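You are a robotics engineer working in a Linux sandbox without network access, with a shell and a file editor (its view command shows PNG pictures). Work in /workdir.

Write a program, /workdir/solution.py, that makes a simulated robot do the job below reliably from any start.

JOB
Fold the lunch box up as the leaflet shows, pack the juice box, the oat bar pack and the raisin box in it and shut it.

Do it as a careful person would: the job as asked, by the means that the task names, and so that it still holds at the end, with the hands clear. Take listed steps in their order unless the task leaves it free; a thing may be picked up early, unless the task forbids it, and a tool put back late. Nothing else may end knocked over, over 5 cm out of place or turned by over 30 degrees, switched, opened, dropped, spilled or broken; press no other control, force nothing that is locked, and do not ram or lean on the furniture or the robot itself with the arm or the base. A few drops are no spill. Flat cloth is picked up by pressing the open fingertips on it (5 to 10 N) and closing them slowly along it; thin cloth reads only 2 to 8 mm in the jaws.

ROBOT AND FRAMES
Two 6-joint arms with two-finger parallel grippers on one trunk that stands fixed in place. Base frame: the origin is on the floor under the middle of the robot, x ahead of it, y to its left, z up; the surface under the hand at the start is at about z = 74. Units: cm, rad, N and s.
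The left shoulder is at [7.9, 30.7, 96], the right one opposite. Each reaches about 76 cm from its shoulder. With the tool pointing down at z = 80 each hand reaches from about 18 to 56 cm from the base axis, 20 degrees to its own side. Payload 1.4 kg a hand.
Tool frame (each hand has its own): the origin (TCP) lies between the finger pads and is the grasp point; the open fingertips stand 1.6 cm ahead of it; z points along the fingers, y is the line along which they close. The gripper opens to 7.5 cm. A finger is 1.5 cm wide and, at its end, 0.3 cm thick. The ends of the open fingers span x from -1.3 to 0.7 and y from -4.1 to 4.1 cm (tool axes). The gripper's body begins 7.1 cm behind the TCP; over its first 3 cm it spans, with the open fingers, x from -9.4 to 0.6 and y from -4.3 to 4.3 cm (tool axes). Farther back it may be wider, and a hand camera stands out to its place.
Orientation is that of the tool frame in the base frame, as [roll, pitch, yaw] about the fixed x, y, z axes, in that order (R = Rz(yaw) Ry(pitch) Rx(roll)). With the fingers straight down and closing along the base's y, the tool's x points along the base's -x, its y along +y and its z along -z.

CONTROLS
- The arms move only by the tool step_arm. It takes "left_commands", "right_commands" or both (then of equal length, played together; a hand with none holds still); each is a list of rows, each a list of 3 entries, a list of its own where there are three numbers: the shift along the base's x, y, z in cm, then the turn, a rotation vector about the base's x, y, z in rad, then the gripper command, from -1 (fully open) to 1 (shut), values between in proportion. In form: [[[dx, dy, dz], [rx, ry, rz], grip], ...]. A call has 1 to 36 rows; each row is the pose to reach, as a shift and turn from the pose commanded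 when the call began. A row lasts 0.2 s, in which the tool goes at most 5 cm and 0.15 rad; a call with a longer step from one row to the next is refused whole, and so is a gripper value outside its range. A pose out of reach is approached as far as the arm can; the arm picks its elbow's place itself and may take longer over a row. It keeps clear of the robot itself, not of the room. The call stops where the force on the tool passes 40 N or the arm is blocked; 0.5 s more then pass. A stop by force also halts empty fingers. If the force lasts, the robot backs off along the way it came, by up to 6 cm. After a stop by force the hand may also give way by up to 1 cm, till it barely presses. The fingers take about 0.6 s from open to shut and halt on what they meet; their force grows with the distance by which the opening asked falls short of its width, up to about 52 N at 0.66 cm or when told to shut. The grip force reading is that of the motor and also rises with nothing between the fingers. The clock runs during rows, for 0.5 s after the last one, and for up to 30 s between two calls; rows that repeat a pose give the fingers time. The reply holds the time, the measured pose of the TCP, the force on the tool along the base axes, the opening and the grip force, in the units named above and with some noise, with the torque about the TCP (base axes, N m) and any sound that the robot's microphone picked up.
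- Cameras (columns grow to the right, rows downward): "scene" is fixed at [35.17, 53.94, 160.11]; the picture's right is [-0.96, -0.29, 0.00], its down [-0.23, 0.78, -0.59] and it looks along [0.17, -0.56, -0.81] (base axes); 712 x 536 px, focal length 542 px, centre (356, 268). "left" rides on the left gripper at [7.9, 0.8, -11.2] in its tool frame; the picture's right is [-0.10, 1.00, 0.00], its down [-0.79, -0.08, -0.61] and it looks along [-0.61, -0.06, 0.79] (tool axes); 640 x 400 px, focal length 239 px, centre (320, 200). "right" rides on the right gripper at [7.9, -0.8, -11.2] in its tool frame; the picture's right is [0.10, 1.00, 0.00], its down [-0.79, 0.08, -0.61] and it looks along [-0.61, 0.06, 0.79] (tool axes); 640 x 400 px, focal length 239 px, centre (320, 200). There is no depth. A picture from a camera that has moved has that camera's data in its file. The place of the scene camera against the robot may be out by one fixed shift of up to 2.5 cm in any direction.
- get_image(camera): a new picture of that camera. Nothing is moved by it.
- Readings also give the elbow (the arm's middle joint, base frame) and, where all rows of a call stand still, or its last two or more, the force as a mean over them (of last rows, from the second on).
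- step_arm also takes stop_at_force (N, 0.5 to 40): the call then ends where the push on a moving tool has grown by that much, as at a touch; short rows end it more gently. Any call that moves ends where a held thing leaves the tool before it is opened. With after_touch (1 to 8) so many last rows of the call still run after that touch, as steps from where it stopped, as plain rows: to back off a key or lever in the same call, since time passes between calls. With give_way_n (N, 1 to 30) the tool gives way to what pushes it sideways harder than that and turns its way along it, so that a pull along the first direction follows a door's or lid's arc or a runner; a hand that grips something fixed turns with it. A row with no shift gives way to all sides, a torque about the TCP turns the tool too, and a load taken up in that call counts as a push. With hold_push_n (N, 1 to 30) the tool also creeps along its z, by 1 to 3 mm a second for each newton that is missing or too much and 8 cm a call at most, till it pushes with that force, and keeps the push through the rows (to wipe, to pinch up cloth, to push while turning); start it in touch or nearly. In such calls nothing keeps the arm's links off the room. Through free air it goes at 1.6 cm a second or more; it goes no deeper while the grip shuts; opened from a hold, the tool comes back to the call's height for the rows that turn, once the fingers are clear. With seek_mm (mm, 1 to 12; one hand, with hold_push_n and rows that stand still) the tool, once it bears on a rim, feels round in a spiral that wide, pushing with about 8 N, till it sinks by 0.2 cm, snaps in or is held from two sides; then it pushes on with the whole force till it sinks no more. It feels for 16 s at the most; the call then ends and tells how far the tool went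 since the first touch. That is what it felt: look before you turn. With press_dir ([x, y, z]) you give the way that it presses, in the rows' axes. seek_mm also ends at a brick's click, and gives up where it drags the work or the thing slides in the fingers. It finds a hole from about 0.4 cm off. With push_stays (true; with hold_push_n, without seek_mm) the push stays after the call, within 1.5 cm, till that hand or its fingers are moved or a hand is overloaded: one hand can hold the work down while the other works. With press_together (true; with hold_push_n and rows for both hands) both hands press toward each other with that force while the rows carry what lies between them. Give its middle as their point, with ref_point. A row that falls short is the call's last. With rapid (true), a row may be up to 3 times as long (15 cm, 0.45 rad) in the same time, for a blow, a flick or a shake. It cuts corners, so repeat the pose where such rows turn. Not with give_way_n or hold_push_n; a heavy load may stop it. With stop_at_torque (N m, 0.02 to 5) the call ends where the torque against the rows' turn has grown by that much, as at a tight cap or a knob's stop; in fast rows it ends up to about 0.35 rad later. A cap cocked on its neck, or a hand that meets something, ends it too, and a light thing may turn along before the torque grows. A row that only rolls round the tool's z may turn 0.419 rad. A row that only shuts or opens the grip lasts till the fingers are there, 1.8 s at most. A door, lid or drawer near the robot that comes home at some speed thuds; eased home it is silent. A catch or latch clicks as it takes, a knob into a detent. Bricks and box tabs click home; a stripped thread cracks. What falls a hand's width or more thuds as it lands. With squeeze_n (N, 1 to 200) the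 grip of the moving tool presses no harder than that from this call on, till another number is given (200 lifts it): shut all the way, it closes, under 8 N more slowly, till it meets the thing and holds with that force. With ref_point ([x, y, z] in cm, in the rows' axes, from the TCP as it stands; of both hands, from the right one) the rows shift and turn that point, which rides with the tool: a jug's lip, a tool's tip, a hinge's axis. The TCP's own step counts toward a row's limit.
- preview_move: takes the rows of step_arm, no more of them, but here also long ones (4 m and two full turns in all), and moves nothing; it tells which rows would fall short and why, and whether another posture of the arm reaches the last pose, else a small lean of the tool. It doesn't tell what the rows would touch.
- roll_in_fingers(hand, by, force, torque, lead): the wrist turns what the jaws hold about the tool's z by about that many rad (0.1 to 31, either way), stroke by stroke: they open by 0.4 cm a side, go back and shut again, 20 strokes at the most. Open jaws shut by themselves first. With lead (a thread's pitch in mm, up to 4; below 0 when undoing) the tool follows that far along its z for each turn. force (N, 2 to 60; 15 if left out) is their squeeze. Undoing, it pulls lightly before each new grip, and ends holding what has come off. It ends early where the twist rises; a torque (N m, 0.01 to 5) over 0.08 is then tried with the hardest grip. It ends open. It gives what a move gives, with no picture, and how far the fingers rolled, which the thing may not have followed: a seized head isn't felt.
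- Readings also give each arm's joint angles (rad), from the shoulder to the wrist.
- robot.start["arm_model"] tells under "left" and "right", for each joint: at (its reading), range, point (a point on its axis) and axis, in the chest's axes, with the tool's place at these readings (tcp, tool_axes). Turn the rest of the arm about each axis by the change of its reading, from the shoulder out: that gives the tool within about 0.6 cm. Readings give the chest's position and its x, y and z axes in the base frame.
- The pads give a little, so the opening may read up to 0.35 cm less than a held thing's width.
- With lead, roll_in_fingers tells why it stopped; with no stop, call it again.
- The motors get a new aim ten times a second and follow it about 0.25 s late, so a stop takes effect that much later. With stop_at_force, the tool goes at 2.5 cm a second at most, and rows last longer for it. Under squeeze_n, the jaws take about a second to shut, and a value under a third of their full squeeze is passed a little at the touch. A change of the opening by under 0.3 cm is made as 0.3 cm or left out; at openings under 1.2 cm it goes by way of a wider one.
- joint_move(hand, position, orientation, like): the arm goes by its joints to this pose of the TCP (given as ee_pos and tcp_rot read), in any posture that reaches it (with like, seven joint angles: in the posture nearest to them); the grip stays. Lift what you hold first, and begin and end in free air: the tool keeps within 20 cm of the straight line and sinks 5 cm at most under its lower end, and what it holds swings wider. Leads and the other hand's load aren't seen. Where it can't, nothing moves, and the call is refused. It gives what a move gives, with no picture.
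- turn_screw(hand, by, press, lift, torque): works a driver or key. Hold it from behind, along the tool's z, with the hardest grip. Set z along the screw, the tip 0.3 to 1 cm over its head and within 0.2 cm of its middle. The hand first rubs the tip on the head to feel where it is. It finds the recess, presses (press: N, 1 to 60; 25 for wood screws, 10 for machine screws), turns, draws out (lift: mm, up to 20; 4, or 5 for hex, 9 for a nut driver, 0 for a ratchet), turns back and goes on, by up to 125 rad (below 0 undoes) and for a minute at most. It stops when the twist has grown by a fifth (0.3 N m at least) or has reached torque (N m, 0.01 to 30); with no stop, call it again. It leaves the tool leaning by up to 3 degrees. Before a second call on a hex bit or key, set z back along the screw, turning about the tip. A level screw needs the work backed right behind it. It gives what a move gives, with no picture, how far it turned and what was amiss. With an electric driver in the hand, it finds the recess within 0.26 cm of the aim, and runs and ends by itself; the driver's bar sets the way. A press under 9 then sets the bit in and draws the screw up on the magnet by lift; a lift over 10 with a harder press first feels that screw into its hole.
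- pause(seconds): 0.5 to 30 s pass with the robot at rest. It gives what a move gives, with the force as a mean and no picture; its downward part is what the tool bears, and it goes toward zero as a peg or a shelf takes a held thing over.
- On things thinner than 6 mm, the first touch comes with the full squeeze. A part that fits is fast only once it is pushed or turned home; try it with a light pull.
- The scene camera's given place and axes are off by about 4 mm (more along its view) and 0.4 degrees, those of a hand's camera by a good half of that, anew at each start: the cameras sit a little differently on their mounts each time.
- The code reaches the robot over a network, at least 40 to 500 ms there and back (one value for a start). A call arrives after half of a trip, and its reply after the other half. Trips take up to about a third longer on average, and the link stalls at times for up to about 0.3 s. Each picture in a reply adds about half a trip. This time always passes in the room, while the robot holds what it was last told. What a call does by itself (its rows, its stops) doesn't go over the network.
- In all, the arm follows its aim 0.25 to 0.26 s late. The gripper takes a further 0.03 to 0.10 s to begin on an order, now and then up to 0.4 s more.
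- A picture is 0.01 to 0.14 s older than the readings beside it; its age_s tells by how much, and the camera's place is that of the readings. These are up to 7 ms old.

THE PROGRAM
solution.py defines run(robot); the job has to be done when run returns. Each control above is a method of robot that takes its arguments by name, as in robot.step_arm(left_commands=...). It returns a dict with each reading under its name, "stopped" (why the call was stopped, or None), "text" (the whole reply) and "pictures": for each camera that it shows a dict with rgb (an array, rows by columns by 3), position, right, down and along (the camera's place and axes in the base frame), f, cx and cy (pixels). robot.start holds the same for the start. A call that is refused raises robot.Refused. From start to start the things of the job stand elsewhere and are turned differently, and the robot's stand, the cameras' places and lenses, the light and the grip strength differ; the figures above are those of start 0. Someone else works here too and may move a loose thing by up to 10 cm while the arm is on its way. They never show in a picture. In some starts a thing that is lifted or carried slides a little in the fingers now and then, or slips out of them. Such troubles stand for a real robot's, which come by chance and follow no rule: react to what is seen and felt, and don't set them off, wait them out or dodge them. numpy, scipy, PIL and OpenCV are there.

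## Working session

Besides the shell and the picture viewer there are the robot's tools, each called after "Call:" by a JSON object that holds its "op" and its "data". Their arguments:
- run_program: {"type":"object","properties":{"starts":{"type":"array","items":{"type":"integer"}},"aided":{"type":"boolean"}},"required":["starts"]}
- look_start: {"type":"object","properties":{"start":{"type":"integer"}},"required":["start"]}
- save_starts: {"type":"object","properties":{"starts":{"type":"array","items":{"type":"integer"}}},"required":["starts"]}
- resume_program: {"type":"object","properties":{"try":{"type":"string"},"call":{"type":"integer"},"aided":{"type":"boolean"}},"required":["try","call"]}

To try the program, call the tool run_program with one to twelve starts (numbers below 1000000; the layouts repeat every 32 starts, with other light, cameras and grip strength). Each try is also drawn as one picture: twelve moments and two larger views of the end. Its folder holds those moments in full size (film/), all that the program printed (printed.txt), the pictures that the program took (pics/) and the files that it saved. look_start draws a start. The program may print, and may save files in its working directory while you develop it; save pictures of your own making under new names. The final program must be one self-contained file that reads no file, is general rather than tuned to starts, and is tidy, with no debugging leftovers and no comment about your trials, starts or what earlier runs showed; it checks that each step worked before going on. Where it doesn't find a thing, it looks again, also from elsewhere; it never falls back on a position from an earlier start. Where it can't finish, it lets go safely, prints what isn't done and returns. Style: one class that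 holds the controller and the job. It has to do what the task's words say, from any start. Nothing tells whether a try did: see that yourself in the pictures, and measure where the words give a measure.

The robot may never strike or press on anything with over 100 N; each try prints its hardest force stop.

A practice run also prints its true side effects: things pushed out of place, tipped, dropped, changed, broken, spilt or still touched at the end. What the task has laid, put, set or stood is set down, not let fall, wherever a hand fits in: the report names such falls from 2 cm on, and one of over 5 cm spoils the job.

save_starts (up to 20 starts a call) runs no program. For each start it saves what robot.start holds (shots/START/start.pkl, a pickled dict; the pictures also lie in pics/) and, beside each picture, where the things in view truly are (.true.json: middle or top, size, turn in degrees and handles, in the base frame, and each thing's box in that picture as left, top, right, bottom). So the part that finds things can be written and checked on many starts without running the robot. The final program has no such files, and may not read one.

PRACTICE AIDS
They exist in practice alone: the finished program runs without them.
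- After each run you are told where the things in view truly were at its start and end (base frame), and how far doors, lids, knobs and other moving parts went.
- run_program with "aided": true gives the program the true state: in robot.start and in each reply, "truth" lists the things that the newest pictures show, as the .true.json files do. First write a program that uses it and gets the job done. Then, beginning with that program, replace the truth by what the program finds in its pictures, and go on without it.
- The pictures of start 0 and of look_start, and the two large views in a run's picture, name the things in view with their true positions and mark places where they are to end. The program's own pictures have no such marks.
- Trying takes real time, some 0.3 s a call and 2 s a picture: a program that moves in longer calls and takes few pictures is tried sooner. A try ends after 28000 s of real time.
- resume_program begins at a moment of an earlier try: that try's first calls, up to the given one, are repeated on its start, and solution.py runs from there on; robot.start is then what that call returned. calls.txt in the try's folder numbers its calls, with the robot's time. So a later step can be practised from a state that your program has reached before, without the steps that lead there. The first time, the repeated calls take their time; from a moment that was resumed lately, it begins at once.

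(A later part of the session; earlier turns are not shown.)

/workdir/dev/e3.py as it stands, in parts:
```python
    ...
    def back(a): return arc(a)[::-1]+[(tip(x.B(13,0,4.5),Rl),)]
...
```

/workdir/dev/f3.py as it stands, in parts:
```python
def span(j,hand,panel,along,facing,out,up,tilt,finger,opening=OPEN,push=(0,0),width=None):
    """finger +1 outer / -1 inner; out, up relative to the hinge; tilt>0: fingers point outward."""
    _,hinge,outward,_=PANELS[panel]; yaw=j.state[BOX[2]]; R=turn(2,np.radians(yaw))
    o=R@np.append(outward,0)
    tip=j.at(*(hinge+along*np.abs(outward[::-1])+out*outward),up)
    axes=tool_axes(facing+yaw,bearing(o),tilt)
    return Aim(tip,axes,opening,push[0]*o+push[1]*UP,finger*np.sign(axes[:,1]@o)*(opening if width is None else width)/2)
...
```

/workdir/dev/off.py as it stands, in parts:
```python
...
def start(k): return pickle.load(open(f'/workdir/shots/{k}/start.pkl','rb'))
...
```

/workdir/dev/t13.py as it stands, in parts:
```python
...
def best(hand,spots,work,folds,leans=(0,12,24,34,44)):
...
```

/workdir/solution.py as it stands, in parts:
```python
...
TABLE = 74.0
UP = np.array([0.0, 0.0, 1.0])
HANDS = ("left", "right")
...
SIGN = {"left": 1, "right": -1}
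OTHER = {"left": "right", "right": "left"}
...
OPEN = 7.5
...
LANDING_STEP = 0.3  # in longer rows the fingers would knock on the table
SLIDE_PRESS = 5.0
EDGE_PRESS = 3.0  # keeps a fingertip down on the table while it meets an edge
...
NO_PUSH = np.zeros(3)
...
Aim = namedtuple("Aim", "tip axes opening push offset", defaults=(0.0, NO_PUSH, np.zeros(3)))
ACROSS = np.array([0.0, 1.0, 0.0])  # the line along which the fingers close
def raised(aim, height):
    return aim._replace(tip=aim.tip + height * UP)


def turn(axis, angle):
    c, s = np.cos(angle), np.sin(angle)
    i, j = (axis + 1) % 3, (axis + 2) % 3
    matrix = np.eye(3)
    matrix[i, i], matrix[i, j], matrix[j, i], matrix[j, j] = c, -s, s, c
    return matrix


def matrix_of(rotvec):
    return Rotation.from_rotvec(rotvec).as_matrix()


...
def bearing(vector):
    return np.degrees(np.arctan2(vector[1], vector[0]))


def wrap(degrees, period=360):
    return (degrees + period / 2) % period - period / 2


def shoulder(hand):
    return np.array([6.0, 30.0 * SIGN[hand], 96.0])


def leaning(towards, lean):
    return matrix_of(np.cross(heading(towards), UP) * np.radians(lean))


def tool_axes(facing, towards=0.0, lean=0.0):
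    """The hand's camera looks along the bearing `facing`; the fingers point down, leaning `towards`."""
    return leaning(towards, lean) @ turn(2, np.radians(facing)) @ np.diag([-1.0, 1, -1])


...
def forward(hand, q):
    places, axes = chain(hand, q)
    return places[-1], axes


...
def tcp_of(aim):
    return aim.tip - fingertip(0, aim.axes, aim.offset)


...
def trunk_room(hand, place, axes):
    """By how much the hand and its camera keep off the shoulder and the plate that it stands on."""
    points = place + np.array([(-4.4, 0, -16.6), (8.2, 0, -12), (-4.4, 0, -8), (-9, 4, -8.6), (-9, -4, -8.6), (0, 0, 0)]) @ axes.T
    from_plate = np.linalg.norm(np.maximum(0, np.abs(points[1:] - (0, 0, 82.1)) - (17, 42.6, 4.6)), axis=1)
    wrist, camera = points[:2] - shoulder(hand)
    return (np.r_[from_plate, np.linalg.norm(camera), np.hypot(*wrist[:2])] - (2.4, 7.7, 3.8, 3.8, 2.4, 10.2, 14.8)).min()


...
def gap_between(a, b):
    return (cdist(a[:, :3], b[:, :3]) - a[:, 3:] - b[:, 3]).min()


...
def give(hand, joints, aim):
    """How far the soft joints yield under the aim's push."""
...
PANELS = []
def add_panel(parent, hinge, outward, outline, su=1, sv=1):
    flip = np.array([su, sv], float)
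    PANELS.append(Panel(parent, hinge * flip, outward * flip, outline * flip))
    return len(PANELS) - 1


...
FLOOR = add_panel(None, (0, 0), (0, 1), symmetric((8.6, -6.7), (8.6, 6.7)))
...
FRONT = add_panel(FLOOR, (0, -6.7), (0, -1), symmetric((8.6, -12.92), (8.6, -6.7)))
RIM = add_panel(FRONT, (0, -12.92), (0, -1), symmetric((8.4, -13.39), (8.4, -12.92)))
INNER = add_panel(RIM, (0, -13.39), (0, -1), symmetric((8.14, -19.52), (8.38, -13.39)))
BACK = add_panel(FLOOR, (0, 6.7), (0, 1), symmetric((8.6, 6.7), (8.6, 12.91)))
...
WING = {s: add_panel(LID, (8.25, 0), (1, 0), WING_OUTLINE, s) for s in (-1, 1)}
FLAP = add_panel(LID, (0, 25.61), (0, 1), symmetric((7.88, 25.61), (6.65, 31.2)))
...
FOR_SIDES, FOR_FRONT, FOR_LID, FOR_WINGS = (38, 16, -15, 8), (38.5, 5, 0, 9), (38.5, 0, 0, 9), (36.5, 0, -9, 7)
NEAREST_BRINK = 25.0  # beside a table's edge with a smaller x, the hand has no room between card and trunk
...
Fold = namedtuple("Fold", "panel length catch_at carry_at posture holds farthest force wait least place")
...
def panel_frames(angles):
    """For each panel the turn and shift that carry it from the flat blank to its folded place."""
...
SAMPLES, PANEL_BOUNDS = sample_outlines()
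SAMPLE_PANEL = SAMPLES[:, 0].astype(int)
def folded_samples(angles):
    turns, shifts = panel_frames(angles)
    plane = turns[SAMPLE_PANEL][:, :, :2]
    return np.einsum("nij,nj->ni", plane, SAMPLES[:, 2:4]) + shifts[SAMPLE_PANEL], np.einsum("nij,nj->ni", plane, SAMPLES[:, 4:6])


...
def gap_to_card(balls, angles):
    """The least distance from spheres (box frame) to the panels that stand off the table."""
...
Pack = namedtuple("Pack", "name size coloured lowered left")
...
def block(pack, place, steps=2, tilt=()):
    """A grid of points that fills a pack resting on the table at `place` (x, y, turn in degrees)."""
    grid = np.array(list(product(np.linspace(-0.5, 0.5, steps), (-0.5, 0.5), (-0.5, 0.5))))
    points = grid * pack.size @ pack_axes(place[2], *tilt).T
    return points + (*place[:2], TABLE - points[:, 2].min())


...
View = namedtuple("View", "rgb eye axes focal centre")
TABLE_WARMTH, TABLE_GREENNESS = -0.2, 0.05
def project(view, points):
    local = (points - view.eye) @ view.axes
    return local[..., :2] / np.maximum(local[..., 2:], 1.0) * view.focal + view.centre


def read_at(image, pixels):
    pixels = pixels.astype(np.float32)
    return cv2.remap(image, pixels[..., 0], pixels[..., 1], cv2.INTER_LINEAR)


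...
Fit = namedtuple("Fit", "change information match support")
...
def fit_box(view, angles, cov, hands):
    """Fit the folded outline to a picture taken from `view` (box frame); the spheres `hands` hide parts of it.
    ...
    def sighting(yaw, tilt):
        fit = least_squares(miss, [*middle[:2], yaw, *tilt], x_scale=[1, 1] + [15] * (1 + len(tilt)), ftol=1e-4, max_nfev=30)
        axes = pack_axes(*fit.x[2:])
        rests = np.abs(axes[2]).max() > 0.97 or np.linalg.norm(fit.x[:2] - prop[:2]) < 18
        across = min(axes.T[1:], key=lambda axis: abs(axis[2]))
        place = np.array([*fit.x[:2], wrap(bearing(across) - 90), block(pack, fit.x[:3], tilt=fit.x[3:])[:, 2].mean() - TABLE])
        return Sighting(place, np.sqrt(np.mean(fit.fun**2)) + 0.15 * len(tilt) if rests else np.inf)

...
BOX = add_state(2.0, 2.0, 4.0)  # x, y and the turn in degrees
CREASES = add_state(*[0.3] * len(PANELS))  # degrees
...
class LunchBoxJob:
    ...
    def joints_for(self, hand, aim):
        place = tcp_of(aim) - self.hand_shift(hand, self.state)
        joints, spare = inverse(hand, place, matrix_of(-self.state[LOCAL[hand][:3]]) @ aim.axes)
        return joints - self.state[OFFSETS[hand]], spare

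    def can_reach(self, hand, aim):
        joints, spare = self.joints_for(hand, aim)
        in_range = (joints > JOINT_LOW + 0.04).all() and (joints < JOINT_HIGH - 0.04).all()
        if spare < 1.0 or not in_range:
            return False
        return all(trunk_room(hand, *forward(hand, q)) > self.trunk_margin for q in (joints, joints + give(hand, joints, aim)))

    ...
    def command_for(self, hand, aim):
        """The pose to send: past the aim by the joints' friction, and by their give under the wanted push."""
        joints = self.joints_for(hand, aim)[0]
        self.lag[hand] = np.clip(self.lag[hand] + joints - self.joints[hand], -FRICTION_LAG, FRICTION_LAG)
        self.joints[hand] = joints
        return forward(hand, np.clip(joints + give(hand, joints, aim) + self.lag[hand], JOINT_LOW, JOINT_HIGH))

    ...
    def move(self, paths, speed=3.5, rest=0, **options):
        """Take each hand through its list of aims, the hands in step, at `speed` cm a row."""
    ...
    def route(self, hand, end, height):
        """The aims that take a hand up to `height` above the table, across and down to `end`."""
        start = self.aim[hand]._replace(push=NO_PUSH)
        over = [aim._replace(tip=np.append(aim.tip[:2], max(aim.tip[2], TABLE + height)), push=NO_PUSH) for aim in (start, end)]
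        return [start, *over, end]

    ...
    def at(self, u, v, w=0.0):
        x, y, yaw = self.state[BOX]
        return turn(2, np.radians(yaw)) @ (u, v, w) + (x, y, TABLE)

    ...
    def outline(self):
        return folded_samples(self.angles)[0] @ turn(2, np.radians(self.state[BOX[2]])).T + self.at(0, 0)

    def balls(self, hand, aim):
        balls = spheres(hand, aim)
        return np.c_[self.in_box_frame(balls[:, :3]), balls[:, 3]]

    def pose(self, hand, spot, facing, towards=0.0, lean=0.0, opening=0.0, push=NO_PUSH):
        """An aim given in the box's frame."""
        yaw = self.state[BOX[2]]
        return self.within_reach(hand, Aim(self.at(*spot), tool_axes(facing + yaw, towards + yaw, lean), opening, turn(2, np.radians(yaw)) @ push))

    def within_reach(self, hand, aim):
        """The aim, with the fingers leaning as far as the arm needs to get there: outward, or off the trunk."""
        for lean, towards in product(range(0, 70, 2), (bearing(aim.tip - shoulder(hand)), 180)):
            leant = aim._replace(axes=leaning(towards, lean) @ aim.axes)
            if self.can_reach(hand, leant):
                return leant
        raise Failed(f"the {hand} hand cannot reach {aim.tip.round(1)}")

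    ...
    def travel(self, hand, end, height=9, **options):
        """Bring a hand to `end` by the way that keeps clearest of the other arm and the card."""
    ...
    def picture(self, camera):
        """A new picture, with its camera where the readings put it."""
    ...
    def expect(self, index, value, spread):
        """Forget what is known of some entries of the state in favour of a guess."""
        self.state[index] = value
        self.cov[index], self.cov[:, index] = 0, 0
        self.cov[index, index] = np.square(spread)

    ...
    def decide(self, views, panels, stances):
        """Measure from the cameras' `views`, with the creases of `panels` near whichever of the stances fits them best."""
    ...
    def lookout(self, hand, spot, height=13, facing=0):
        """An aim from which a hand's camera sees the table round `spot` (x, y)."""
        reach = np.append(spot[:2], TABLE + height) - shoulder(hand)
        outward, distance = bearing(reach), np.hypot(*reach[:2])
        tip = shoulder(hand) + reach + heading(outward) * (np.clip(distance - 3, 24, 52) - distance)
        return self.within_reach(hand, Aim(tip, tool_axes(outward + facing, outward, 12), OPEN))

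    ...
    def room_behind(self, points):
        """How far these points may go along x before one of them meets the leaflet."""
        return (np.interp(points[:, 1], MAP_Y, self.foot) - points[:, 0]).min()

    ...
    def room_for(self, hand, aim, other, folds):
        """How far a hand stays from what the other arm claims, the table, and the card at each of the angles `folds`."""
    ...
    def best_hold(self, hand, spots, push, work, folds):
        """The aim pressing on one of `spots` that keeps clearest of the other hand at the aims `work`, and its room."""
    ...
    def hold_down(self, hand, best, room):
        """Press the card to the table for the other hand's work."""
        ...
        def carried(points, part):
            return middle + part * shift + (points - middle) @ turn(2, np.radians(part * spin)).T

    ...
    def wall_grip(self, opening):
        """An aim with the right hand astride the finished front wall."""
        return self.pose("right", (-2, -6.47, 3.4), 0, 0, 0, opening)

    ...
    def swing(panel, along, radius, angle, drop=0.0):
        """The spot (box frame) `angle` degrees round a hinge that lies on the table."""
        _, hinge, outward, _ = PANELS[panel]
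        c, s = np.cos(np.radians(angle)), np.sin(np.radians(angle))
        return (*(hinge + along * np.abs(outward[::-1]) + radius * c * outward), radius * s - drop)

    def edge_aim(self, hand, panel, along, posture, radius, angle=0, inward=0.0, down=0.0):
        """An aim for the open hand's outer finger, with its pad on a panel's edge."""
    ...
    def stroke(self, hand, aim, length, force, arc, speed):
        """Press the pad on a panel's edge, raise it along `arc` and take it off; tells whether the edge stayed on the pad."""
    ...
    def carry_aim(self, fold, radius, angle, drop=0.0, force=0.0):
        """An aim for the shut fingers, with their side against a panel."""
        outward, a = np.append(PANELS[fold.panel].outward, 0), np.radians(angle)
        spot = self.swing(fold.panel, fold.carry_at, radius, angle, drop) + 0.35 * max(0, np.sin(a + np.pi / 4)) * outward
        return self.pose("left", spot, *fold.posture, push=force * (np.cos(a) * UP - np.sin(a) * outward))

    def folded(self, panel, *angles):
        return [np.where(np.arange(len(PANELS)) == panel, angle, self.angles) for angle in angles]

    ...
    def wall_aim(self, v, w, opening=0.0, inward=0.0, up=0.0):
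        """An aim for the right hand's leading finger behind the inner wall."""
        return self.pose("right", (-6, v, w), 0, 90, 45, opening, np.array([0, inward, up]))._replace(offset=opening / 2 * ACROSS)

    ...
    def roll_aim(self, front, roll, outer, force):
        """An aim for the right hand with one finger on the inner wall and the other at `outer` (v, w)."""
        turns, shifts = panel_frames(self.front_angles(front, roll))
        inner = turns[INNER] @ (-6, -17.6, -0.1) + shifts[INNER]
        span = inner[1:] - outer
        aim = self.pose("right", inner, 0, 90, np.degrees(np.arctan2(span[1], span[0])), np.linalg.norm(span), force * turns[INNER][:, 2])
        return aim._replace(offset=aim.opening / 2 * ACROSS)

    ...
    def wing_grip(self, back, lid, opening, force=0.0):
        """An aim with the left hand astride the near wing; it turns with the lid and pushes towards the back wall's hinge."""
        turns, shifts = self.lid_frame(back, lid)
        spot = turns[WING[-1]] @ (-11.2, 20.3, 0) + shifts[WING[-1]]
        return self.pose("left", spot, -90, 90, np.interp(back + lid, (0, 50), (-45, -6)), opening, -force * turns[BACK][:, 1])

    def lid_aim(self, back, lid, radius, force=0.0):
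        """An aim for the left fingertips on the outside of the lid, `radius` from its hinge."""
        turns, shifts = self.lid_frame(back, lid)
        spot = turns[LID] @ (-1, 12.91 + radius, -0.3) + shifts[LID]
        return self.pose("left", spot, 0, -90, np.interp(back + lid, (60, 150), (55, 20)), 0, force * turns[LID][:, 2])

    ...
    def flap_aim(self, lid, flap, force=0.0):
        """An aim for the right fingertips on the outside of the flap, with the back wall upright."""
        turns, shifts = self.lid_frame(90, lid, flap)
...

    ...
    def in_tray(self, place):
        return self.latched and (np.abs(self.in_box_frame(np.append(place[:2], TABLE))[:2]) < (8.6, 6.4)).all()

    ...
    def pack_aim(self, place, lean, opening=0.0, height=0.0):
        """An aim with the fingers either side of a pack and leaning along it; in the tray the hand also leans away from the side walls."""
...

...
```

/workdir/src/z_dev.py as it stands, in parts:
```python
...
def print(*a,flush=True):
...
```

```bash
cd /workdir && cp -r src src_bak_104 && cp solution.py /tmp/before.py && for f in src/[a-y]_*.py; do awk -v f=$(basename $f .py | cut -c1) 'length>120{sub(/^ +/,""); print f NR": "$0}' $f; done
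```

```text
a43: HOLDING_REACH = 56.1  # farther from its shoulder, a hand that holds the card down leans so much that its body meets the table
a143: points = place + np.array([(-4.4, 0, -16.6), (8.2, 0, -12), (-4.4, 0, -8), (-9, 4, -8.6), (-9, -4, -8.6), (0, 0, 0)]) @ axes.T
a146: return (np.r_[from_plate, np.linalg.norm(camera), np.hypot(*wrist[:2])] - (2.4, 7.7, 3.8, 3.8, 2.4, 10.2, 14.8)).min()
a150: FINGER = np.array([(x, 0.6 * r, 1.6 - h, r) for h, flare, r in ((0.4, -0.6, 0.4), (2, -2.3, 0.5), (4, -4.2, 0.8), (6, -8.4, 1.2)) for x in np.linspace(0, flare, 1 + int(h))])
a152: [(x, y, -8, 1.6) for x in (-8, -4.4, -1) for y in (-3, 0, 3)] + [(-4.4, 0, z, 3.3) for z in (-11.5, -14.5)] + [(x, 0, -12, 1.6) for x in (1, 3.5, 6)] + [(8.2, 0, -12, 2.2)]
a209: SIDE = {s: add_panel(FLOOR, (8.6, 0), (1, 0), [(8.6, -6.47), (14.8, -6.47), (14.8, 6.47), (8.6, 6.47)], s) for s in (-1, 1)}
a211: (s, t): add_panel(SIDE[s], (0, 6.47), (0, 1), [(8.8, 6.47), (14.68, 6.47), (14.68, 10.45), (13.7, 12.4), (8.8, 12.4)], s, t)
a230: FRONT: ([FRONT, RIM, INNER], [(0, 0, 0), (0, 1, 21), (5, 10, 48), (25, 10, 50), (45, 15, 60), (50, 22, 85), (70, 25, 100), (90, 90, 90)]),
a236: # Where the box is laid for each part of the work, so that both hands have room: x, y, the turn and the least distance from the table's edge.
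a245: FAR_WING = Fold(WING[1], 5.52, 21.4, 21.4, (-90, -90, 20), list(product((-4, -2, 0), (17, 20))), 157, 2.2, 1, 83, FOR_WINGS)
a246: NEAR_WING = FAR_WING._replace(panel=WING[-1], carry_at=22, posture=(90, -90, 15), holds=list(product((4, 2, 0), (17, 20))))
a250: ROLL = [(78, 70, (-9.3, 4), 1), (82, 85, (-8.7, 3.5), 2), (85, 100, (-8.2, 3.3), 2), (87, 115, (-8, 3.2), 2), (88, 130, (-7.6, 2.8), 2), (89, 145, (-7.3, 2.5), 2), (90, 160, (-7, 2.2), 1)]
a274: creases = [k for k, p in enumerate(PANELS) if k and i in (k, p.parent) and np.abs((np.array([a, b]) - p.hinge) @ p.outward).max() < 0.01]
a277: samples += [[i, len(creases), *(a + (b - a) * (k + 0.5) / count), *along, *inward] for k in range(count)]
a279: samples += [[FLOOR, 0, s * u, -6.25, 1, 0, 0, 0] for s in (-1, 1) for u in np.arange(3.2, 6.4, 0.4)]  # the tabs' slots
a290: return np.einsum("nij,nj->ni", plane, SAMPLES[:, 2:4]) + shifts[SAMPLE_PANEL], np.einsum("nij,nj->ni", plane, SAMPLES[:, 4:6])
a322: Pack("juice box", (8.5, 4.2, 3.0), lambda warm, green, _: (green > 0.3) & (warm > -0.3) & (warm < 0.55), (4.2, -0.4), (4.9, -0.4)),
a323: Pack("oat bar pack", (10.5, 3.2, 1.8), lambda warm, green, light: (warm > 0.74) & (green > warm / 4) & (light > 3.8), (-1, 0.7), (0, 0.3)),
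a324: Pack("raisin box", (6.0, 4.0, 2.0), lambda warm, green, _: (green < -0.13) & (np.abs(warm) < 0.5), (-5.1, -0.8), (-5.1, -0.8)),
b46: points, inward = folded_samples(angles)[0][free], (panel_frames(angles)[0][SAMPLE_PANEL[free]][:, :, :2] @ SAMPLES[free, 6:8, None])[..., 0]
b50: inside, outside = (read_at(card, project(view, places[:, None] + (points + d * inward) @ turn(2, np.radians(yaw)).T)) for d in (1.5, -1.5))
b138: return Fit(x, information, matched.sum() / max((matched | missing).sum(), 50), (matched & free).sum() - missing.sum())
b156: """Roughly where a pack is, the cm to a pixel there, and how far its pixels reach in each of the directions; None if it doesn't show."""
b170: patches = cv2.connectedComponents(np.uint8(coloured | (warmth > 0.12) | (np.abs(greenness - TABLE_GREENNESS) > 0.16)))[1]
b177: """The sighting of a pack that lies flat, or None. Given the place of a `prop`, it may also lean on that or rest on another face."""
b187: fit = least_squares(miss, [*middle[:2], yaw, *tilt], x_scale=[1, 1] + [15] * (1 + len(tilt)), ftol=1e-4, max_nfev=30)
b191: place = np.array([*fit.x[:2], wrap(bearing(across) - 90), block(pack, fit.x[:3], tilt=fit.x[3:])[:, 2].mean() - TABLE])
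c73: return all(trunk_room(hand, *forward(hand, q)) > self.trunk_margin for q in (joints, joints + give(hand, joints, aim)))
c76: return np.array(self.reading[hand + "_ee_pos"]), Rotation.from_euler("xyz", self.reading[hand + "_tcp_rot"]).as_matrix()
c106: needs = np.linalg.norm(tcp_of(end) - tcp_of(start)) / speed, swing / 0.12, abs(end.opening - start.opening) / 2.5, np.linalg.norm(end.push - start.push) / (3 * min(speed, 2))
c135: if len(rows) > 8 and any(self.joints_for(hand, aim)[1] < 4 and not aim.push.any() for hand, aim in rows[-1].items()):
c137: rows = [{hand: (*self.command_for(hand, aim), aim) for hand, aim in row.items()} for row in rows + rows[-1:] * rest]
c143: """The rows of poses, with more put in wherever a step is longer than the robot allows or comes down on the table."""
c148: needs += [(last[h][2].tip[2] - aim.tip[2]) / LANDING_STEP for h, (*_, aim) in row.items() if aim.tip[2] < TABLE + 1.6]
c151: result.append({h: (last[h][0] + part * shift, matrix_of(part * spin) @ last[h][1], row[h][2]) for h, (shift, spin) in steps.items()})
c156: """Play the rows and tell how many were done. Card that springs from between the fingers is no reason to stop."""
c192: over = [aim._replace(tip=np.append(aim.tip[:2], max(aim.tip[2], TABLE + height)), push=NO_PUSH) for aim in (start, end)]
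c218: return self.within_reach(hand, Aim(self.at(*spot), tool_axes(facing + yaw, towards + yaw, lean), opening, turn(2, np.radians(yaw)) @ push))
c257: return View(picture["rgb"], np.array(picture["position"], float), u @ vt, picture["f"], np.array([picture["cx"], picture["cy"]]) - 0.5)
c318: return fit_box(seen, self.angles, slope @ self.cov @ slope.T, np.vstack([self.balls(hand, self.aim[hand])[:-10] for hand in HANDS])), slope
c321: """Update the filter from a picture and return the fit, if any. If the box isn't where it was, search round there for it."""
c338: """Measure from the cameras' `views`, with the creases of `panels` near whichever of the stances fits them best."""
d82: """From the chart, find the table's near edge, its right end, and for each y the x at which the leaflet begins."""
e21: """How far a hand stays from what the other arm claims, the table, and the card at each of the angles `folds`."""
e35: aims.append(Aim(tip, tool_axes(outward - SIGN[hand] * facing, outward - SIGN[hand] * towards, lean), 0.0, self.at(*push) - self.at(0, 0)))
e39: return min(room, 4.5) - 2 * aim.axes[2, 2] - sum(np.abs(aim.axes - tried.axes).max() < 0.25 for tried in self.holds_tried)
e41: return max(((aim, self.room_for(hand, aim, other, folds)) for aim in aims if self.can_reach(hand, aim)), key=merit, default=(None, 0))
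e59: self.move({hand: [aim, raised(aim, TABLE + height - aim.tip[2])] for hand, aim in aims.items()}, speed=2, rest=2)
e67: aims = (Aim(tip, tool_axes(facing * SIGN[hand], bearing(tip - shoulder(hand)), lean)) for lean in (15, 10, 5, 0, 20, 25, 30, 35))
e84: tips = [carried(self.at(*panel.outline.mean(0), 0.2), part) - (back, 0, 0) for part, back in zip(parts, backs)]
e89: fits = [np.linalg.norm(a.tip - b.tip) > apart and a.tip[1] > b.tip[1] + 8 and gap_between(p, q) > 2.5 for (a, p), (b, q) in zip(*pair)]
e124: pulls[hand] = [aim._replace(push=SLIDE_PRESS * (0.45 * way / (np.linalg.norm(way) + 0.03) - UP)) for aim, way in zip(path[1:], ways)]
e134: self.move({"right": [raised(self.wall_grip(4), 4), self.wall_grip(4), self.wall_grip(0)]}, speed=1.5, rest=5, squeeze_n=20)
e151: """How far inside the table `spot` (box frame) lies of where a finger that comes down beside it would catch on the table's edge."""
e160: outward = (inside > 0 or self.edge < NEAREST_BRINK) and self.room_behind(points + (x + 2.5 - inside, place[1], 0)) > 0.5
e167: """Lay the box near `place`, so that the edge at `catch` can be caught by a hand that reaches out to `finger`."""
e200: return self.within_reach(hand, Aim(self.at(*self.swing(panel, along, radius, angle, 0.1)), box @ axes, opening, box @ push, offset))
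e203: """Press the pad on a panel's edge, raise it along `arc` and take it off; tells whether the edge stayed on the pad."""
e206: self.move({hand: [aim(length + 1, 0, 0, EDGE_PRESS), aim(length - 0.3, 0, 0, EDGE_PRESS), aim(length - 0.3, 0, force, EDGE_PRESS)]}, speed=0.6)
e217: if not any(self.decide({camera: self.picture(camera)}, panels, stances[:count]) for camera in (hand, OTHER[hand])):
e221: """Lift a flat panel by the friction of a finger pad on its edge; the gap that this leaves gives a second stroke its hold."""
e227: self.stroke("left", aim, fold.length, force, [(angle, force - max(0, angle - 30) / 8, -min(angle / 10, 2)) for angle in (12, 24, 36, 48, 60)], 0.4)
e238: spot = self.swing(fold.panel, fold.carry_at, radius, angle, drop) + 0.35 * max(0, np.sin(a + np.pi / 4)) * outward
e245: work = [self.edge_aim("left", fold.panel, fold.catch_at, fold.posture, fold.length, *step) for step in ((0, 0), (0, 9), (36, 9), (60, 5))]
e246: work += [raised(work[0], 6)] + [self.carry_aim(fold, fold.length - 1.7, angle, 0, 2.2) for angle in (30, 60, 100, fold.farthest)]
e247: return self.best_hold("right", fold.holds, (*3 * PANELS[fold.panel].outward, -18), work, self.folded(fold.panel, 90, fold.farthest - 8))
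e263: """Carry a panel that stands off the table `angle` degrees round its hinge, hold it there and let it spring back."""
e269: arc = [aim(length - 0.7, a, 1.1, 1.5) if a < 80 else aim(length - 1.7, a, 0, 2.2) for a in np.linspace(start, angle, int((angle - start) / 10))]
e274: self.move({"left": [aim(length - 1.7, a) for a in np.linspace(angle, rest - 15, 5)] + [clear, raised(clear, 5)]}, speed=1.5, rest=2)
e276: self.expect(CREASES[[ear for ear in EAR.values() if PANELS[ear].parent == fold.panel]], -10, 4)  # the table bends a side's ears back
e283: """An aim with the left fingers turned to `angle`, astride the top of an ear that `stands` at this or another angle."""
e303: self.hold_down("right", *self.best_hold("right", list(product((-5, 0, 5), (-10, -17))), (0, 0, -14), work + [raised(work[0], 5)], [self.angles]))
e321: self.move({"left": [aim(angle) for angle in np.linspace(farthest, 90, 6)] + [aim(90, 2.5), raised(aim(90, 2.5), 6)]}, speed=1.5, rest=2)
e331: return self.pose("right", (-6, v, w), 0, 90, 45, opening, np.array([0, inward, up]))._replace(offset=opening / 2 * ACROSS)
e343: aim = self.pose("right", inner, 0, 90, np.degrees(np.arctan2(span[1], span[0])), np.linalg.norm(span), force * turns[INNER][:, 2])
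e360: work = [self.edge_aim("right", INNER, 0, (0, 0, 0), 6, 52, 11), self.wall_aim(-6.5, 7.8, 6, 1.5)] + [self.roll_aim(*step) for step in ROLL[:3]]
e399: held = stroke(force - 1, [(angle, force - 1 - max(0, angle - 45) / 12, -min(angle / 30, 1.5)) for angle in (15, 30, 45, 60, 78)], 0.4)
e416: self.move({"right": [self.wall_aim(*step) for step in ((-15.5, 4.5, 0, 0.8, 1.2), (-13, 6.3, 3, 1.2, 1.2), (-10.5, 7.4, 6, 1.5, 0.7), (-6.5, 7.8, 6, 1.5, 0))]}, speed=0.8)
e419: """An aim with the right hand astride the rolled wall: low on it when upright, with the palm on the rim at a tilt of 22 degrees."""
e425: """Pinch the walls hard, which drags the tabs over their slots, then lightly, and press on the rim till they click."""
e454: """An aim with the left hand astride the near wing; it turns with the lid and pushes towards the back wall's hinge."""
e457: return self.pose("left", spot, -90, 90, np.interp(back + lid, (0, 50), (-45, -6)), opening, -force * turns[BACK][:, 1])
e472: self.move({"left": [self.wing_grip(*step, 0, 1.5) for step in np.linspace(start, (52, 8), 7)[1:]]}, speed=1, rest=10)
e474: self.move({"left": [self.wing_grip(32, 4, 0), free._replace(opening=0), free, raised(free, 8)]}, speed=1.5, squeeze_n=200)
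e492: self.move({"left": [self.lid_aim(b, b / 6, np.interp(b, (45, 90), (11.5, 5)), 1.5) for b in (30, 45, 60, 75, 90)]}, speed=1)
e494: self.move({"left": [self.lid_aim(b, 10, 6) for b in (75, 60, 45, 33)] + [self.lid_aim(33, 5, 15), raised(self.lid_aim(33, 5, 16), 6)]}, speed=1.5)
e507: return self.pose("right", turns[FLAP] @ (-1, np.interp(lid, (64, 75), (29, 28.4)), -0.25) + shifts[FLAP], 0, 90, 45, 0, force * turns[FLAP][:, 2])
e513: self.move({"left": self.route("left", outside, outside.tip[2] + 5 - TABLE) + [self.lid_aim(back - 10, lid, 9)]}, speed=2.5)
e515: self.move({"left": [self.lid_aim(*step, 1.5) for step in ((60, 10, 8), (75, 15, 7), (90, 20, 6), (90, 35, 6), (90, 48, 6))]}, speed=1)
e518: self.move({"left": [self.lid_aim(90, lid, 6, 1.5) for lid, _ in steps], "right": [self.flap_aim(*step, 2) for step in steps]}, speed=0.5, rest=2)
e534: self.move({"left": [self.lid_aim(90, 80, 8, 2), self.lid_aim(90, 90, 10, 3), self.lid_aim(90, 90, 10, 7)]}, speed=0.7)
f7: """Look for a pack with the right hand's camera; a clear view of it is kept as its place. After a mishap it may be tilted."""
f19: self.travel("right", self.pose("right", (0, -1, 13), 0, 0, -5, OPEN) if inside else self.lookout("right", spot), 14, rest=3)
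f30: away, within = np.linalg.norm(sighting.place[:2] - spot[:2]), (self.in_tray(spot), self.in_tray(sighting.place))
f40: """An aim with the fingers either side of a pack and leaning along it; in the tray the hand also leans away from the side walls."""
f43: return Aim(tip + 0.035 * abs(roll) * UP, leaning(self.state[BOX[2]], roll) @ tool_axes(place[2], place[2], lean), opening)
f46: """The pack's place, turned the way that the hand faces, the lean and the opening; None if it can't be gripped like that."""
f53: if all(self.can_reach("right", aim) and gap_to_card(self.balls("right", aim), self.angles) > gap for aim in aims):
f106: path = [raised(self.within_reach("right", Aim(start + part * way + 4 * UP, axes)), -4) for part in np.linspace(0, 1, 7)]
f119: reachable = all(self.can_reach("right", self.pack_aim(place, tilt, 0, height)) for tilt, height in ((lean, 0), (lean, 5), (20, 0), (20, 8)))
f163: self.move({"right": [aim(pack.lowered, 7.5), aim(pack.lowered, 1.3), aim(pack.left, 1.1), aim(pack.left, 0.3)]}, speed=1, rest=2)
f168: """Lay a pack in the box and see that it is there. One that has fallen in is taken up again, if that can be done."""
```

```bash
cd /workdir && cat > /tmp/rep.txt <<'EOF'
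@a43
HOLDING_REACH = 56.1  # farther from its shoulder, a holding hand leans so much that its body meets the table
@a143
parts = np.array([(-4.4, 0, -16.6), (8.2, 0, -12), (-4.4, 0, -8), (-9, 4, -8.6), (-9, -4, -8.6), (0, 0, 0)])
points = place + parts @ axes.T
@a146
margins = 2.4, 7.7, 3.8, 3.8, 2.4, 10.2, 14.8
return (np.r_[from_plate, np.linalg.norm(camera), np.hypot(*wrist[:2])] - margins).min()
@a150
FINGER = np.array(
    [
        (x, 0.6 * r, 1.6 - h, r)
        for h, flare, r in ((0.4, -0.6, 0.4), (2, -2.3, 0.5), (4, -4.2, 0.8), (6, -8.4, 1.2))
        for x in np.linspace(0, flare, 1 + int(h))
    ]
)
@a152
[(x, y, -8, 1.6) for x in (-8, -4.4, -1) for y in (-3, 0, 3)]
+ [(-4.4, 0, z, 3.3) for z in (-11.5, -14.5)]
+ [(x, 0, -12, 1.6) for x in (1, 3.5, 6)]
+ [(8.2, 0, -12, 2.2)]
@a209
SIDE_OUTLINE = [(8.6, -6.47), (14.8, -6.47), (14.8, 6.47), (8.6, 6.47)]
SIDE = {s: add_panel(FLOOR, (8.6, 0), (1, 0), SIDE_OUTLINE, s) for s in (-1, 1)}
@a210
EAR_OUTLINE = [(8.8, 6.47), (14.68, 6.47), (14.68, 10.45), (13.7, 12.4), (8.8, 12.4)]
EAR = {(s, t): add_panel(SIDE[s], (0, 6.47), (0, 1), EAR_OUTLINE, s, t) for s in (-1, 1) for t in (-1, 1)}
@a211
@a212
@a213
@a214
@a230
FRONT: (
    [FRONT, RIM, INNER],
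    [(0, 0, 0), (0, 1, 21), (5, 10, 48), (25, 10, 50), (45, 15, 60), (50, 22, 85), (70, 25, 100), (90, 90, 90)],
),
@a236
# Where the box is laid for each part of the work, so that both hands have room:
# x, y, the turn and the least distance from the table's edge.
@a245
FAR_WING = Fold(
    WING[1], 5.52, 21.4, 21.4, (-90, -90, 20), list(product((-4, -2, 0), (17, 20))), 157, 2.2, 1, 83, FOR_WINGS
)
@a246
NEAR_WING = FAR_WING._replace(
    panel=WING[-1], carry_at=22, posture=(90, -90, 15), holds=list(product((4, 2, 0), (17, 20)))
)
@a250
ROLL = [
    (78, 70, (-9.3, 4), 1),
    (82, 85, (-8.7, 3.5), 2),
    (85, 100, (-8.2, 3.3), 2),
    (87, 115, (-8, 3.2), 2),
    (88, 130, (-7.6, 2.8), 2),
    (89, 145, (-7.3, 2.5), 2),
    (90, 160, (-7, 2.2), 1),
]
@a274
creases = [
    k
    for k, p in enumerate(PANELS)
    if k and i in (k, p.parent) and np.abs((np.array([a, b]) - p.hinge) @ p.outward).max() < 0.01
]
@a277
samples += [
    [i, len(creases), *(a + (b - a) * (k + 0.5) / count), *along, *inward] for k in range(count)
]
@a279
tab_slots = [[FLOOR, 0, s * u, -6.25, 1, 0, 0, 0] for s in (-1, 1) for u in np.arange(3.2, 6.4, 0.4)]
samples += tab_slots
@a290
points = np.einsum("nij,nj->ni", plane, SAMPLES[:, 2:4]) + shifts[SAMPLE_PANEL]
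return points, np.einsum("nij,nj->ni", plane, SAMPLES[:, 4:6])
@a322
Pack(
    name="juice box",
    size=(8.5, 4.2, 3.0),
    coloured=lambda warm, green, _: (green > 0.3) & (warm > -0.3) & (warm < 0.55),
    lowered=(4.2, -0.4),
    left=(4.9, -0.4),
),
@a323
Pack(
    name="oat bar pack",
    size=(10.5, 3.2, 1.8),
    coloured=lambda warm, green, light: (warm > 0.74) & (green > warm / 4) & (light > 3.8),
    lowered=(-1, 0.7),
    left=(0, 0.3),
),
@a324
Pack(
    name="raisin box",
    size=(6.0, 4.0, 2.0),
    coloured=lambda warm, green, _: (green < -0.13) & (np.abs(warm) < 0.5),
    lowered=(-5.1, -0.8),
    left=(-5.1, -0.8),
),
@b46
planes = panel_frames(angles)[0][SAMPLE_PANEL[free]][:, :, :2]
points, inward = folded_samples(angles)[0][free], (planes @ SAMPLES[free, 6:8, None])[..., 0]
@b50
turned = turn(2, np.radians(yaw)).T
inside, outside = (
    read_at(card, project(view, places[:, None] + (points + d * inward) @ turned)) for d in (1.5, -1.5)
)
@b138
share = matched.sum() / max((matched | missing).sum(), 50)
return Fit(x, information, share, (matched & free).sum() - missing.sum())
@b156
"""Roughly where a pack is, the cm to a pixel there and how far its pixels reach in each direction; or None."""
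@b170
not_table = coloured | (warmth > 0.12) | (np.abs(greenness - TABLE_GREENNESS) > 0.16)
patches = cv2.connectedComponents(np.uint8(not_table))[1]
@b177
"""The sighting of a pack that lies flat, or None.

Given the place of a `prop`, the pack may also lean on that or rest on another face.
"""
@b187
scales = [1, 1] + [15] * (1 + len(tilt))
fit = least_squares(miss, [*middle[:2], yaw, *tilt], x_scale=scales, ftol=1e-4, max_nfev=30)
@b191
height = block(pack, fit.x[:3], tilt=fit.x[3:])[:, 2].mean() - TABLE
place = np.array([*fit.x[:2], wrap(bearing(across) - 90), height])
@c73
postures = joints, joints + give(hand, joints, aim)
return all(trunk_room(hand, *forward(hand, q)) > self.trunk_margin for q in postures)
@c76
axes = Rotation.from_euler("xyz", self.reading[hand + "_tcp_rot"]).as_matrix()
return np.array(self.reading[hand + "_ee_pos"]), axes
@c106
needs = (
    np.linalg.norm(tcp_of(end) - tcp_of(start)) / speed,
    swing / 0.12,
    abs(end.opening - start.opening) / 2.5,
    np.linalg.norm(end.push - start.push) / (3 * min(speed, 2)),
)
@c135
stretched = any(self.joints_for(hand, aim)[1] < 4 and not aim.push.any() for hand, aim in rows[-1].items())
if len(rows) > 8 and stretched:
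@c137
with_rest = rows + rows[-1:] * rest
rows = [{hand: (*self.command_for(hand, aim), aim) for hand, aim in row.items()} for row in with_rest]
@c143
"""The rows of poses, with more put in where a step is longer than the robot allows or lands on the table."""
@c148
needs += [
    (last[h][2].tip[2] - aim.tip[2]) / LANDING_STEP
    for h, (*_, aim) in row.items()
    if aim.tip[2] < TABLE + 1.6
]
@c151
poses = {
    h: (last[h][0] + part * shift, matrix_of(part * spin) @ last[h][1], row[h][2])
    for h, (shift, spin) in steps.items()
}
result.append(poses)
@c156
"""Play the rows and tell how many were done. Card that springs out of the fingers is no reason to stop."""
@c192
over = [
    aim._replace(tip=np.append(aim.tip[:2], max(aim.tip[2], TABLE + height)), push=NO_PUSH)
    for aim in (start, end)
]
@c218
axes = tool_axes(facing + yaw, towards + yaw, lean)
return self.within_reach(hand, Aim(self.at(*spot), axes, opening, turn(2, np.radians(yaw)) @ push))
@c257
centre = np.array([picture["cx"], picture["cy"]]) - 0.5
return View(picture["rgb"], np.array(picture["position"], float), u @ vt, picture["f"], centre)
@c318
grippers = np.vstack([self.balls(hand, self.aim[hand])[:-10] for hand in HANDS])
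return fit_box(seen, self.angles, slope @ self.cov @ slope.T, grippers), slope
@c321
"""Update the filter from a picture and return the fit, if any. If the box has moved, search for it nearby."""
@c338
"""Measure from the cameras' `views`, with the creases of `panels` near the stance that fits them best."""
@d82
"""From the chart, find the table's near edge, its right end, and for each y the x where the leaflet begins."""
@e21
"""How far a hand stays from what the other arm claims, the table, and the card at each of the `folds`."""
@e35
axes = tool_axes(outward - SIGN[hand] * facing, outward - SIGN[hand] * towards, lean)
aims.append(Aim(tip, axes, 0.0, self.at(*push) - self.at(0, 0)))
@e39
repeats = sum(np.abs(aim.axes - tried.axes).max() < 0.25 for tried in self.holds_tried)
return min(room, 4.5) - 2 * aim.axes[2, 2] - repeats
@e41
options = ((aim, self.room_for(hand, aim, other, folds)) for aim in aims if self.can_reach(hand, aim))
return max(options, key=merit, default=(None, 0))
@e59
paths = {hand: [aim, raised(aim, TABLE + height - aim.tip[2])] for hand, aim in aims.items()}
self.move(paths, speed=2, rest=2)
@e67
outward, leans = bearing(tip - shoulder(hand)), (15, 10, 5, 0, 20, 25, 30, 35)
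aims = (Aim(tip, tool_axes(facing * SIGN[hand], outward, lean)) for lean in leans)
@e84
spot = self.at(*panel.outline.mean(0), 0.2)
tips = [carried(spot, part) - (back, 0, 0) for part, back in zip(parts, backs)]
@e89
fits = [
    np.linalg.norm(a.tip - b.tip) > apart and a.tip[1] > b.tip[1] + 8 and gap_between(p, q) > 2.5
    for (a, p), (b, q) in zip(*pair)
]
@e124
pulls[hand] = [
    aim._replace(push=SLIDE_PRESS * (0.45 * way / (np.linalg.norm(way) + 0.03) - UP))
    for aim, way in zip(path[1:], ways)
]
@e134
astride = self.wall_grip(4)
self.move({"right": [raised(astride, 4), astride, self.wall_grip(0)]}, speed=1.5, rest=5, squeeze_n=20)
@e151
"""How far inward `spot` (box frame) lies of where a finger beside it would catch on the table's edge."""
@e160
has_room = self.room_behind(points + (x + 2.5 - inside, place[1], 0)) > 0.5
outward = (inside > 0 or self.edge < NEAREST_BRINK) and has_room
@e167
"""Lay the box near `place`, so that a hand that reaches out to `finger` can catch the edge at `catch`."""
@e200
tip = self.at(*self.swing(panel, along, radius, angle, 0.1))
return self.within_reach(hand, Aim(tip, box @ axes, opening, box @ push, offset))
@e203
"""Press the pad on a panel's edge, raise it along `arc` and take it off; tells whether the edge kept on it."""
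@e206
landed, touching = aim(length + 1, 0, 0, EDGE_PRESS), aim(length - 0.3, 0, 0, EDGE_PRESS)
self.move({hand: [landed, touching, aim(length - 0.3, 0, force, EDGE_PRESS)]}, speed=0.6)
@e217
cameras = hand, OTHER[hand]
if not any(self.decide({camera: self.picture(camera)}, panels, stances[:count]) for camera in cameras):
@e221
"""Lift a flat panel by the friction of a pad on its edge; the gap so made gives a second stroke its hold."""
@e227
arc = [(angle, force - max(0, angle - 30) / 8, -min(angle / 10, 2)) for angle in (12, 24, 36, 48, 60)]
self.stroke("left", aim, fold.length, force, arc, 0.4)
@e238
behind_panel = 0.35 * max(0, np.sin(a + np.pi / 4)) * outward
spot = self.swing(fold.panel, fold.carry_at, radius, angle, drop) + behind_panel
@e245
catching, carrying = ((0, 0), (0, 9), (36, 9), (60, 5)), (30, 60, 100, fold.farthest)
work = [self.edge_aim("left", fold.panel, fold.catch_at, fold.posture, fold.length, *step) for step in catching]
@e246
work += [raised(work[0], 6)] + [self.carry_aim(fold, fold.length - 1.7, angle, 0, 2.2) for angle in carrying]
@e247
push = (*3 * PANELS[fold.panel].outward, -18)
return self.best_hold("right", fold.holds, push, work, self.folded(fold.panel, 90, fold.farthest - 8))
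@e263
"""Carry a lifted panel `angle` degrees round its hinge, hold it there and let it spring back."""
@e269
stages = np.linspace(start, angle, int((angle - start) / 10))
arc = [aim(length - 0.7, a, 1.1, 1.5) if a < 80 else aim(length - 1.7, a, 0, 2.2) for a in stages]
@e274
easing = [aim(length - 1.7, a) for a in np.linspace(angle, rest - 15, 5)]
self.move({"left": easing + [clear, raised(clear, 5)]}, speed=1.5, rest=2)
@e276
ears = [ear for ear in EAR.values() if PANELS[ear].parent == fold.panel]
self.expect(CREASES[ears], -10, 4)  # the table bends a side's ears back
@e283
"""An aim with the left fingers turned to `angle`, astride an ear that `stands` at this or another angle."""
@e303
spots = list(product((-5, 0, 5), (-10, -17)))
hold = self.best_hold("right", spots, (0, 0, -14), work + [raised(work[0], 5)], [self.angles])
self.hold_down("right", *hold)
@e321
easing = [aim(angle) for angle in np.linspace(farthest, 90, 6)]
self.move({"left": easing + [aim(90, 2.5), raised(aim(90, 2.5), 6)]}, speed=1.5, rest=2)
@e331
aim = self.pose("right", (-6, v, w), 0, 90, 45, opening, np.array([0, inward, up]))
return aim._replace(offset=opening / 2 * ACROSS)
@e343
lean = np.degrees(np.arctan2(span[1], span[0]))
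aim = self.pose("right", inner, 0, 90, lean, np.linalg.norm(span), force * turns[INNER][:, 2])
@e360
raising = [self.edge_aim("right", INNER, 0, (0, 0, 0), 6, 52, 11), self.wall_aim(-6.5, 7.8, 6, 1.5)]
work = raising + [self.roll_aim(*step) for step in ROLL[:3]]
@e399
stages = 15, 30, 45, 60, 78
arc = [(angle, force - 1 - max(0, angle - 45) / 12, -min(angle / 30, 1.5)) for angle in stages]
held = stroke(force - 1, arc, 0.4)
@e416
steps = (-15.5, 4.5, 0, 0.8, 1.2), (-13, 6.3, 3, 1.2, 1.2), (-10.5, 7.4, 6, 1.5, 0.7), (-6.5, 7.8, 6, 1.5, 0)
self.move({"right": [self.wall_aim(*step) for step in steps]}, speed=0.8)
@e419
"""An aim with the right hand astride the rolled wall: low when upright, its palm on the rim at 22 degrees."""
@e425
"""Pinch the walls hard to drag the tabs over their slots, then lightly, and press the rim till they click."""
@e454
"""An aim with the left hand astride the near wing; it turns with the lid and pushes towards the box."""
@e457
lean = np.interp(back + lid, (0, 50), (-45, -6))
return self.pose("left", spot, -90, 90, lean, opening, -force * turns[BACK][:, 1])
@e472
lifting = [self.wing_grip(*step, 0, 1.5) for step in np.linspace(start, (52, 8), 7)[1:]]
self.move({"left": lifting}, speed=1, rest=10)
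@e474
leaving = [self.wing_grip(32, 4, 0), free._replace(opening=0), free, raised(free, 8)]
self.move({"left": leaving}, speed=1.5, squeeze_n=200)
@e492
raising = [self.lid_aim(b, b / 6, np.interp(b, (45, 90), (11.5, 5)), 1.5) for b in (30, 45, 60, 75, 90)]
self.move({"left": raising}, speed=1)
@e494
easing = [self.lid_aim(b, 10, 6) for b in (75, 60, 45, 33)]
self.move({"left": easing + [self.lid_aim(33, 5, 15), raised(self.lid_aim(33, 5, 16), 6)]}, speed=1.5)
@e507
spot = turns[FLAP] @ (-1, np.interp(lid, (64, 75), (29, 28.4)), -0.25) + shifts[FLAP]
return self.pose("right", spot, 0, 90, 45, 0, force * turns[FLAP][:, 2])
@e513
way_round = self.route("left", outside, outside.tip[2] + 5 - TABLE)
self.move({"left": way_round + [self.lid_aim(back - 10, lid, 9)]}, speed=2.5)
@e515
swinging = (60, 10, 8), (75, 15, 7), (90, 20, 6), (90, 35, 6), (90, 48, 6)
self.move({"left": [self.lid_aim(*step, 1.5) for step in swinging]}, speed=1)
@e518
on_lid = [self.lid_aim(90, lid, 6, 1.5) for lid, _ in steps]
self.move({"left": on_lid, "right": [self.flap_aim(*step, 2) for step in steps]}, speed=0.5, rest=2)
@e534
pressing = [self.lid_aim(90, 80, 8, 2), self.lid_aim(90, 90, 10, 3), self.lid_aim(90, 90, 10, 7)]
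self.move({"left": pressing}, speed=0.7)
@f7
"""Look for a pack with the right hand's camera and note a clear view of it. After a mishap it may be tilted."""
@f19
aim = self.pose("right", (0, -1, 13), 0, 0, -5, OPEN) if inside else self.lookout("right", spot)
self.travel("right", aim, 14, rest=3)
@f30
away = np.linalg.norm(sighting.place[:2] - spot[:2])
within = self.in_tray(spot), self.in_tray(sighting.place)
@f40
"""An aim with the fingers either side of a pack and leaning along it; in the tray also off the side walls."""
@f43
axes = leaning(self.state[BOX[2]], roll) @ tool_axes(place[2], place[2], lean)
return Aim(tip + 0.035 * abs(roll) * UP, axes, opening)
@f46
"""The pack's place, turned as the hand faces, the lean and the opening; None if it can't be gripped so."""
@f53
if all(
    self.can_reach("right", aim) and gap_to_card(self.balls("right", aim), self.angles) > gap
    for aim in aims
):
@f106
parts = np.linspace(0, 1, 7)
path = [raised(self.within_reach("right", Aim(start + part * way + 4 * UP, axes)), -4) for part in parts]
@f119
postures = (lean, 0), (lean, 5), (20, 0), (20, 8)
reachable = all(self.can_reach("right", self.pack_aim(place, tilt, 0, height)) for tilt, height in postures)
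@f163
lowering = [aim(pack.lowered, 7.5), aim(pack.lowered, 1.3), aim(pack.left, 1.1), aim(pack.left, 0.3)]
self.move({"right": lowering}, speed=1, rest=2)
@f168
"""Lay a pack in the box and see that it is there. One that has fallen in is taken up again if it can be."""
EOF
python3 - <<'EOF'
import glob,re
rep={}; k=None
for l in open('/tmp/rep.txt').read().split('\n')[:-1]:
    if re.fullmatch(r'@[a-g]\d+',l): k=(l[1],int(l[2:])); rep[k]=[]
    else: rep[k].append(l)
for f in sorted(glob.glob('/workdir/src/[a-g]_*.py')):
    c=f.split('/')[-1][0]; out=[]
    for i,l in enumerate(open(f.replace('/src/','/src_bak_104/')).read().split('\n'),1):
        if (c,i) in rep:
            ind=' '*(len(l)-len(l.lstrip())); out+=[ind+x if x else '' for x in rep[c,i]]
        else: out.append(l)
    open(f,'w').write('\n'.join(out))
EOF
./mk final; awk 'length>120{print NR": "length": "$0}' solution.py
cat > dev/equiv.py <<'EOF'
import ast,copy,difflib,sys
def strip(t):
    for n in ast.walk(t):
        if isinstance(n,(ast.FunctionDef,ast.ClassDef,ast.Module)) and ast.get_docstring(n): n.body=n.body[1:] or [ast.Pass()]
    return t
a=strip(ast.parse(open(sys.argv[1]).read())); b=strip(ast.parse(open('/workdir/solution.py').read()))
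def funcs(t):
    for n in t.body:
        if isinstance(n,ast.FunctionDef): yield n
        if isinstance(n,ast.ClassDef): yield from (m for m in n.body if isinstance(m,ast.FunctionDef))
def stores(f): return {n.id for n in ast.walk(f) if isinstance(n,ast.Name)}|{n.arg for n in ast.walk(f) if isinstance(n,ast.arg)}
def inline(f,old):
    sub={}
    class T(ast.NodeTransformer):
        def visit_Assign(s,n):
            n.value=s.visit(n.value); t=n.targets[0]
            if isinstance(t,ast.Name) and t.id not in old: sub[t.id]=n.value; return None
            if isinstance(t,ast.Tuple) and isinstance(n.value,ast.Tuple) and all(isinstance(e,ast.Name) and e.id not in old for e in t.elts):
                sub.update({e.id:v for e,v in zip(t.elts,n.value.elts)}); return None
            return n
        def visit_Name(s,n): return copy.deepcopy(sub[n.id]) if n.id in sub and isinstance(n.ctx,ast.Load) else n
    T().visit(f)
for fa,fb in zip(list(funcs(a)),list(funcs(b))): inline(fb,stores(fa))
for l in difflib.unified_diff(ast.unparse(a).split('\n'),ast.unparse(b).split('\n'),lineterm='',n=0): print(l[:420])
EOF
python3 dev/equiv.py /tmp/before.py
```

```text
--- 
+++ 
@@ -152,2 +152,4 @@
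-SIDE = {s: add_panel(FLOOR, (8.6, 0), (1, 0), [(8.6, -6.47), (14.8, -6.47), (14.8, 6.47), (8.6, 6.47)], s) for s in (-1, 1)}
-EAR = {(s, t): add_panel(SIDE[s], (0, 6.47), (0, 1), [(8.8, 6.47), (14.68, 6.47), (14.68, 10.45), (13.7, 12.4), (8.8, 12.4)], s, t) for s in (-1, 1) for t in (-1, 1)}
+SIDE_OUTLINE = [(8.6, -6.47), (14.8, -6.47), (14.8, 6.47), (8.6, 6.47)]
+SIDE = {s: add_panel(FLOOR, (8.6, 0), (1, 0), SIDE_OUTLINE, s) for s in (-1, 1)}
+EAR_OUTLINE = [(8.8, 6.47), (14.68, 6.47), (14.68, 10.45), (13.7, 12.4), (8.8, 12.4)]
+EAR = {(s, t): add_panel(SIDE[s], (0, 6.47), (0, 1), EAR_OUTLINE, s, t) for s in (-1, 1) for t in (-1, 1)}
@@ -228 +230 @@
-PACKS = (Pack('juice box', (8.5, 4.2, 3.0), lambda warm, green, _: (green > 0.3) & (warm > -0.3) & (warm < 0.55), (4.2, -0.4), (4.9, -0.4)), Pack('oat bar pack', (10.5, 3.2, 1.8), lambda warm, green, light: (warm > 0.74) & (green > warm / 4) & (light > 3.8), (-1, 0.7), (0, 0.3)), Pack('raisin box', (6.0, 4.0, 2.0), lambda warm, green, _: (green < -0.13) & (np.abs(warm) < 0.5), (-5.1, -0.8), (-5.1, -0.8)))
+PACKS = (Pack(name='juice box', size=(8.5, 4.2, 3.0), coloured=lambda warm, green, _: (green > 0.3) & (warm > -0.3) & (warm < 0.55), lowered=(4.2, -0.4), left=(4.9, -0.4)), Pack(name='oat bar pack', size=(10.5, 3.2, 1.8), coloured=lambda warm, green, light: (warm > 0.74) & (green > warm / 4) & (light > 3.8), lowered=(-1, 0.7), left=(0, 0.3)), Pack(name='raisin box', size=(6.0, 4.0, 2.0), coloured=lambda warm, green,
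@@ -1340 +1342,2 @@
-                away, within = (np.linalg.norm(sighting.place[:2] - spot[:2]), (self.in_tray(spot), self.in_tray(sighting.place)))
+                away = np.linalg.norm(sighting.place[:2] - spot[:2])
+                within = (self.in_tray(spot), self.in_tray(sighting.place))
```

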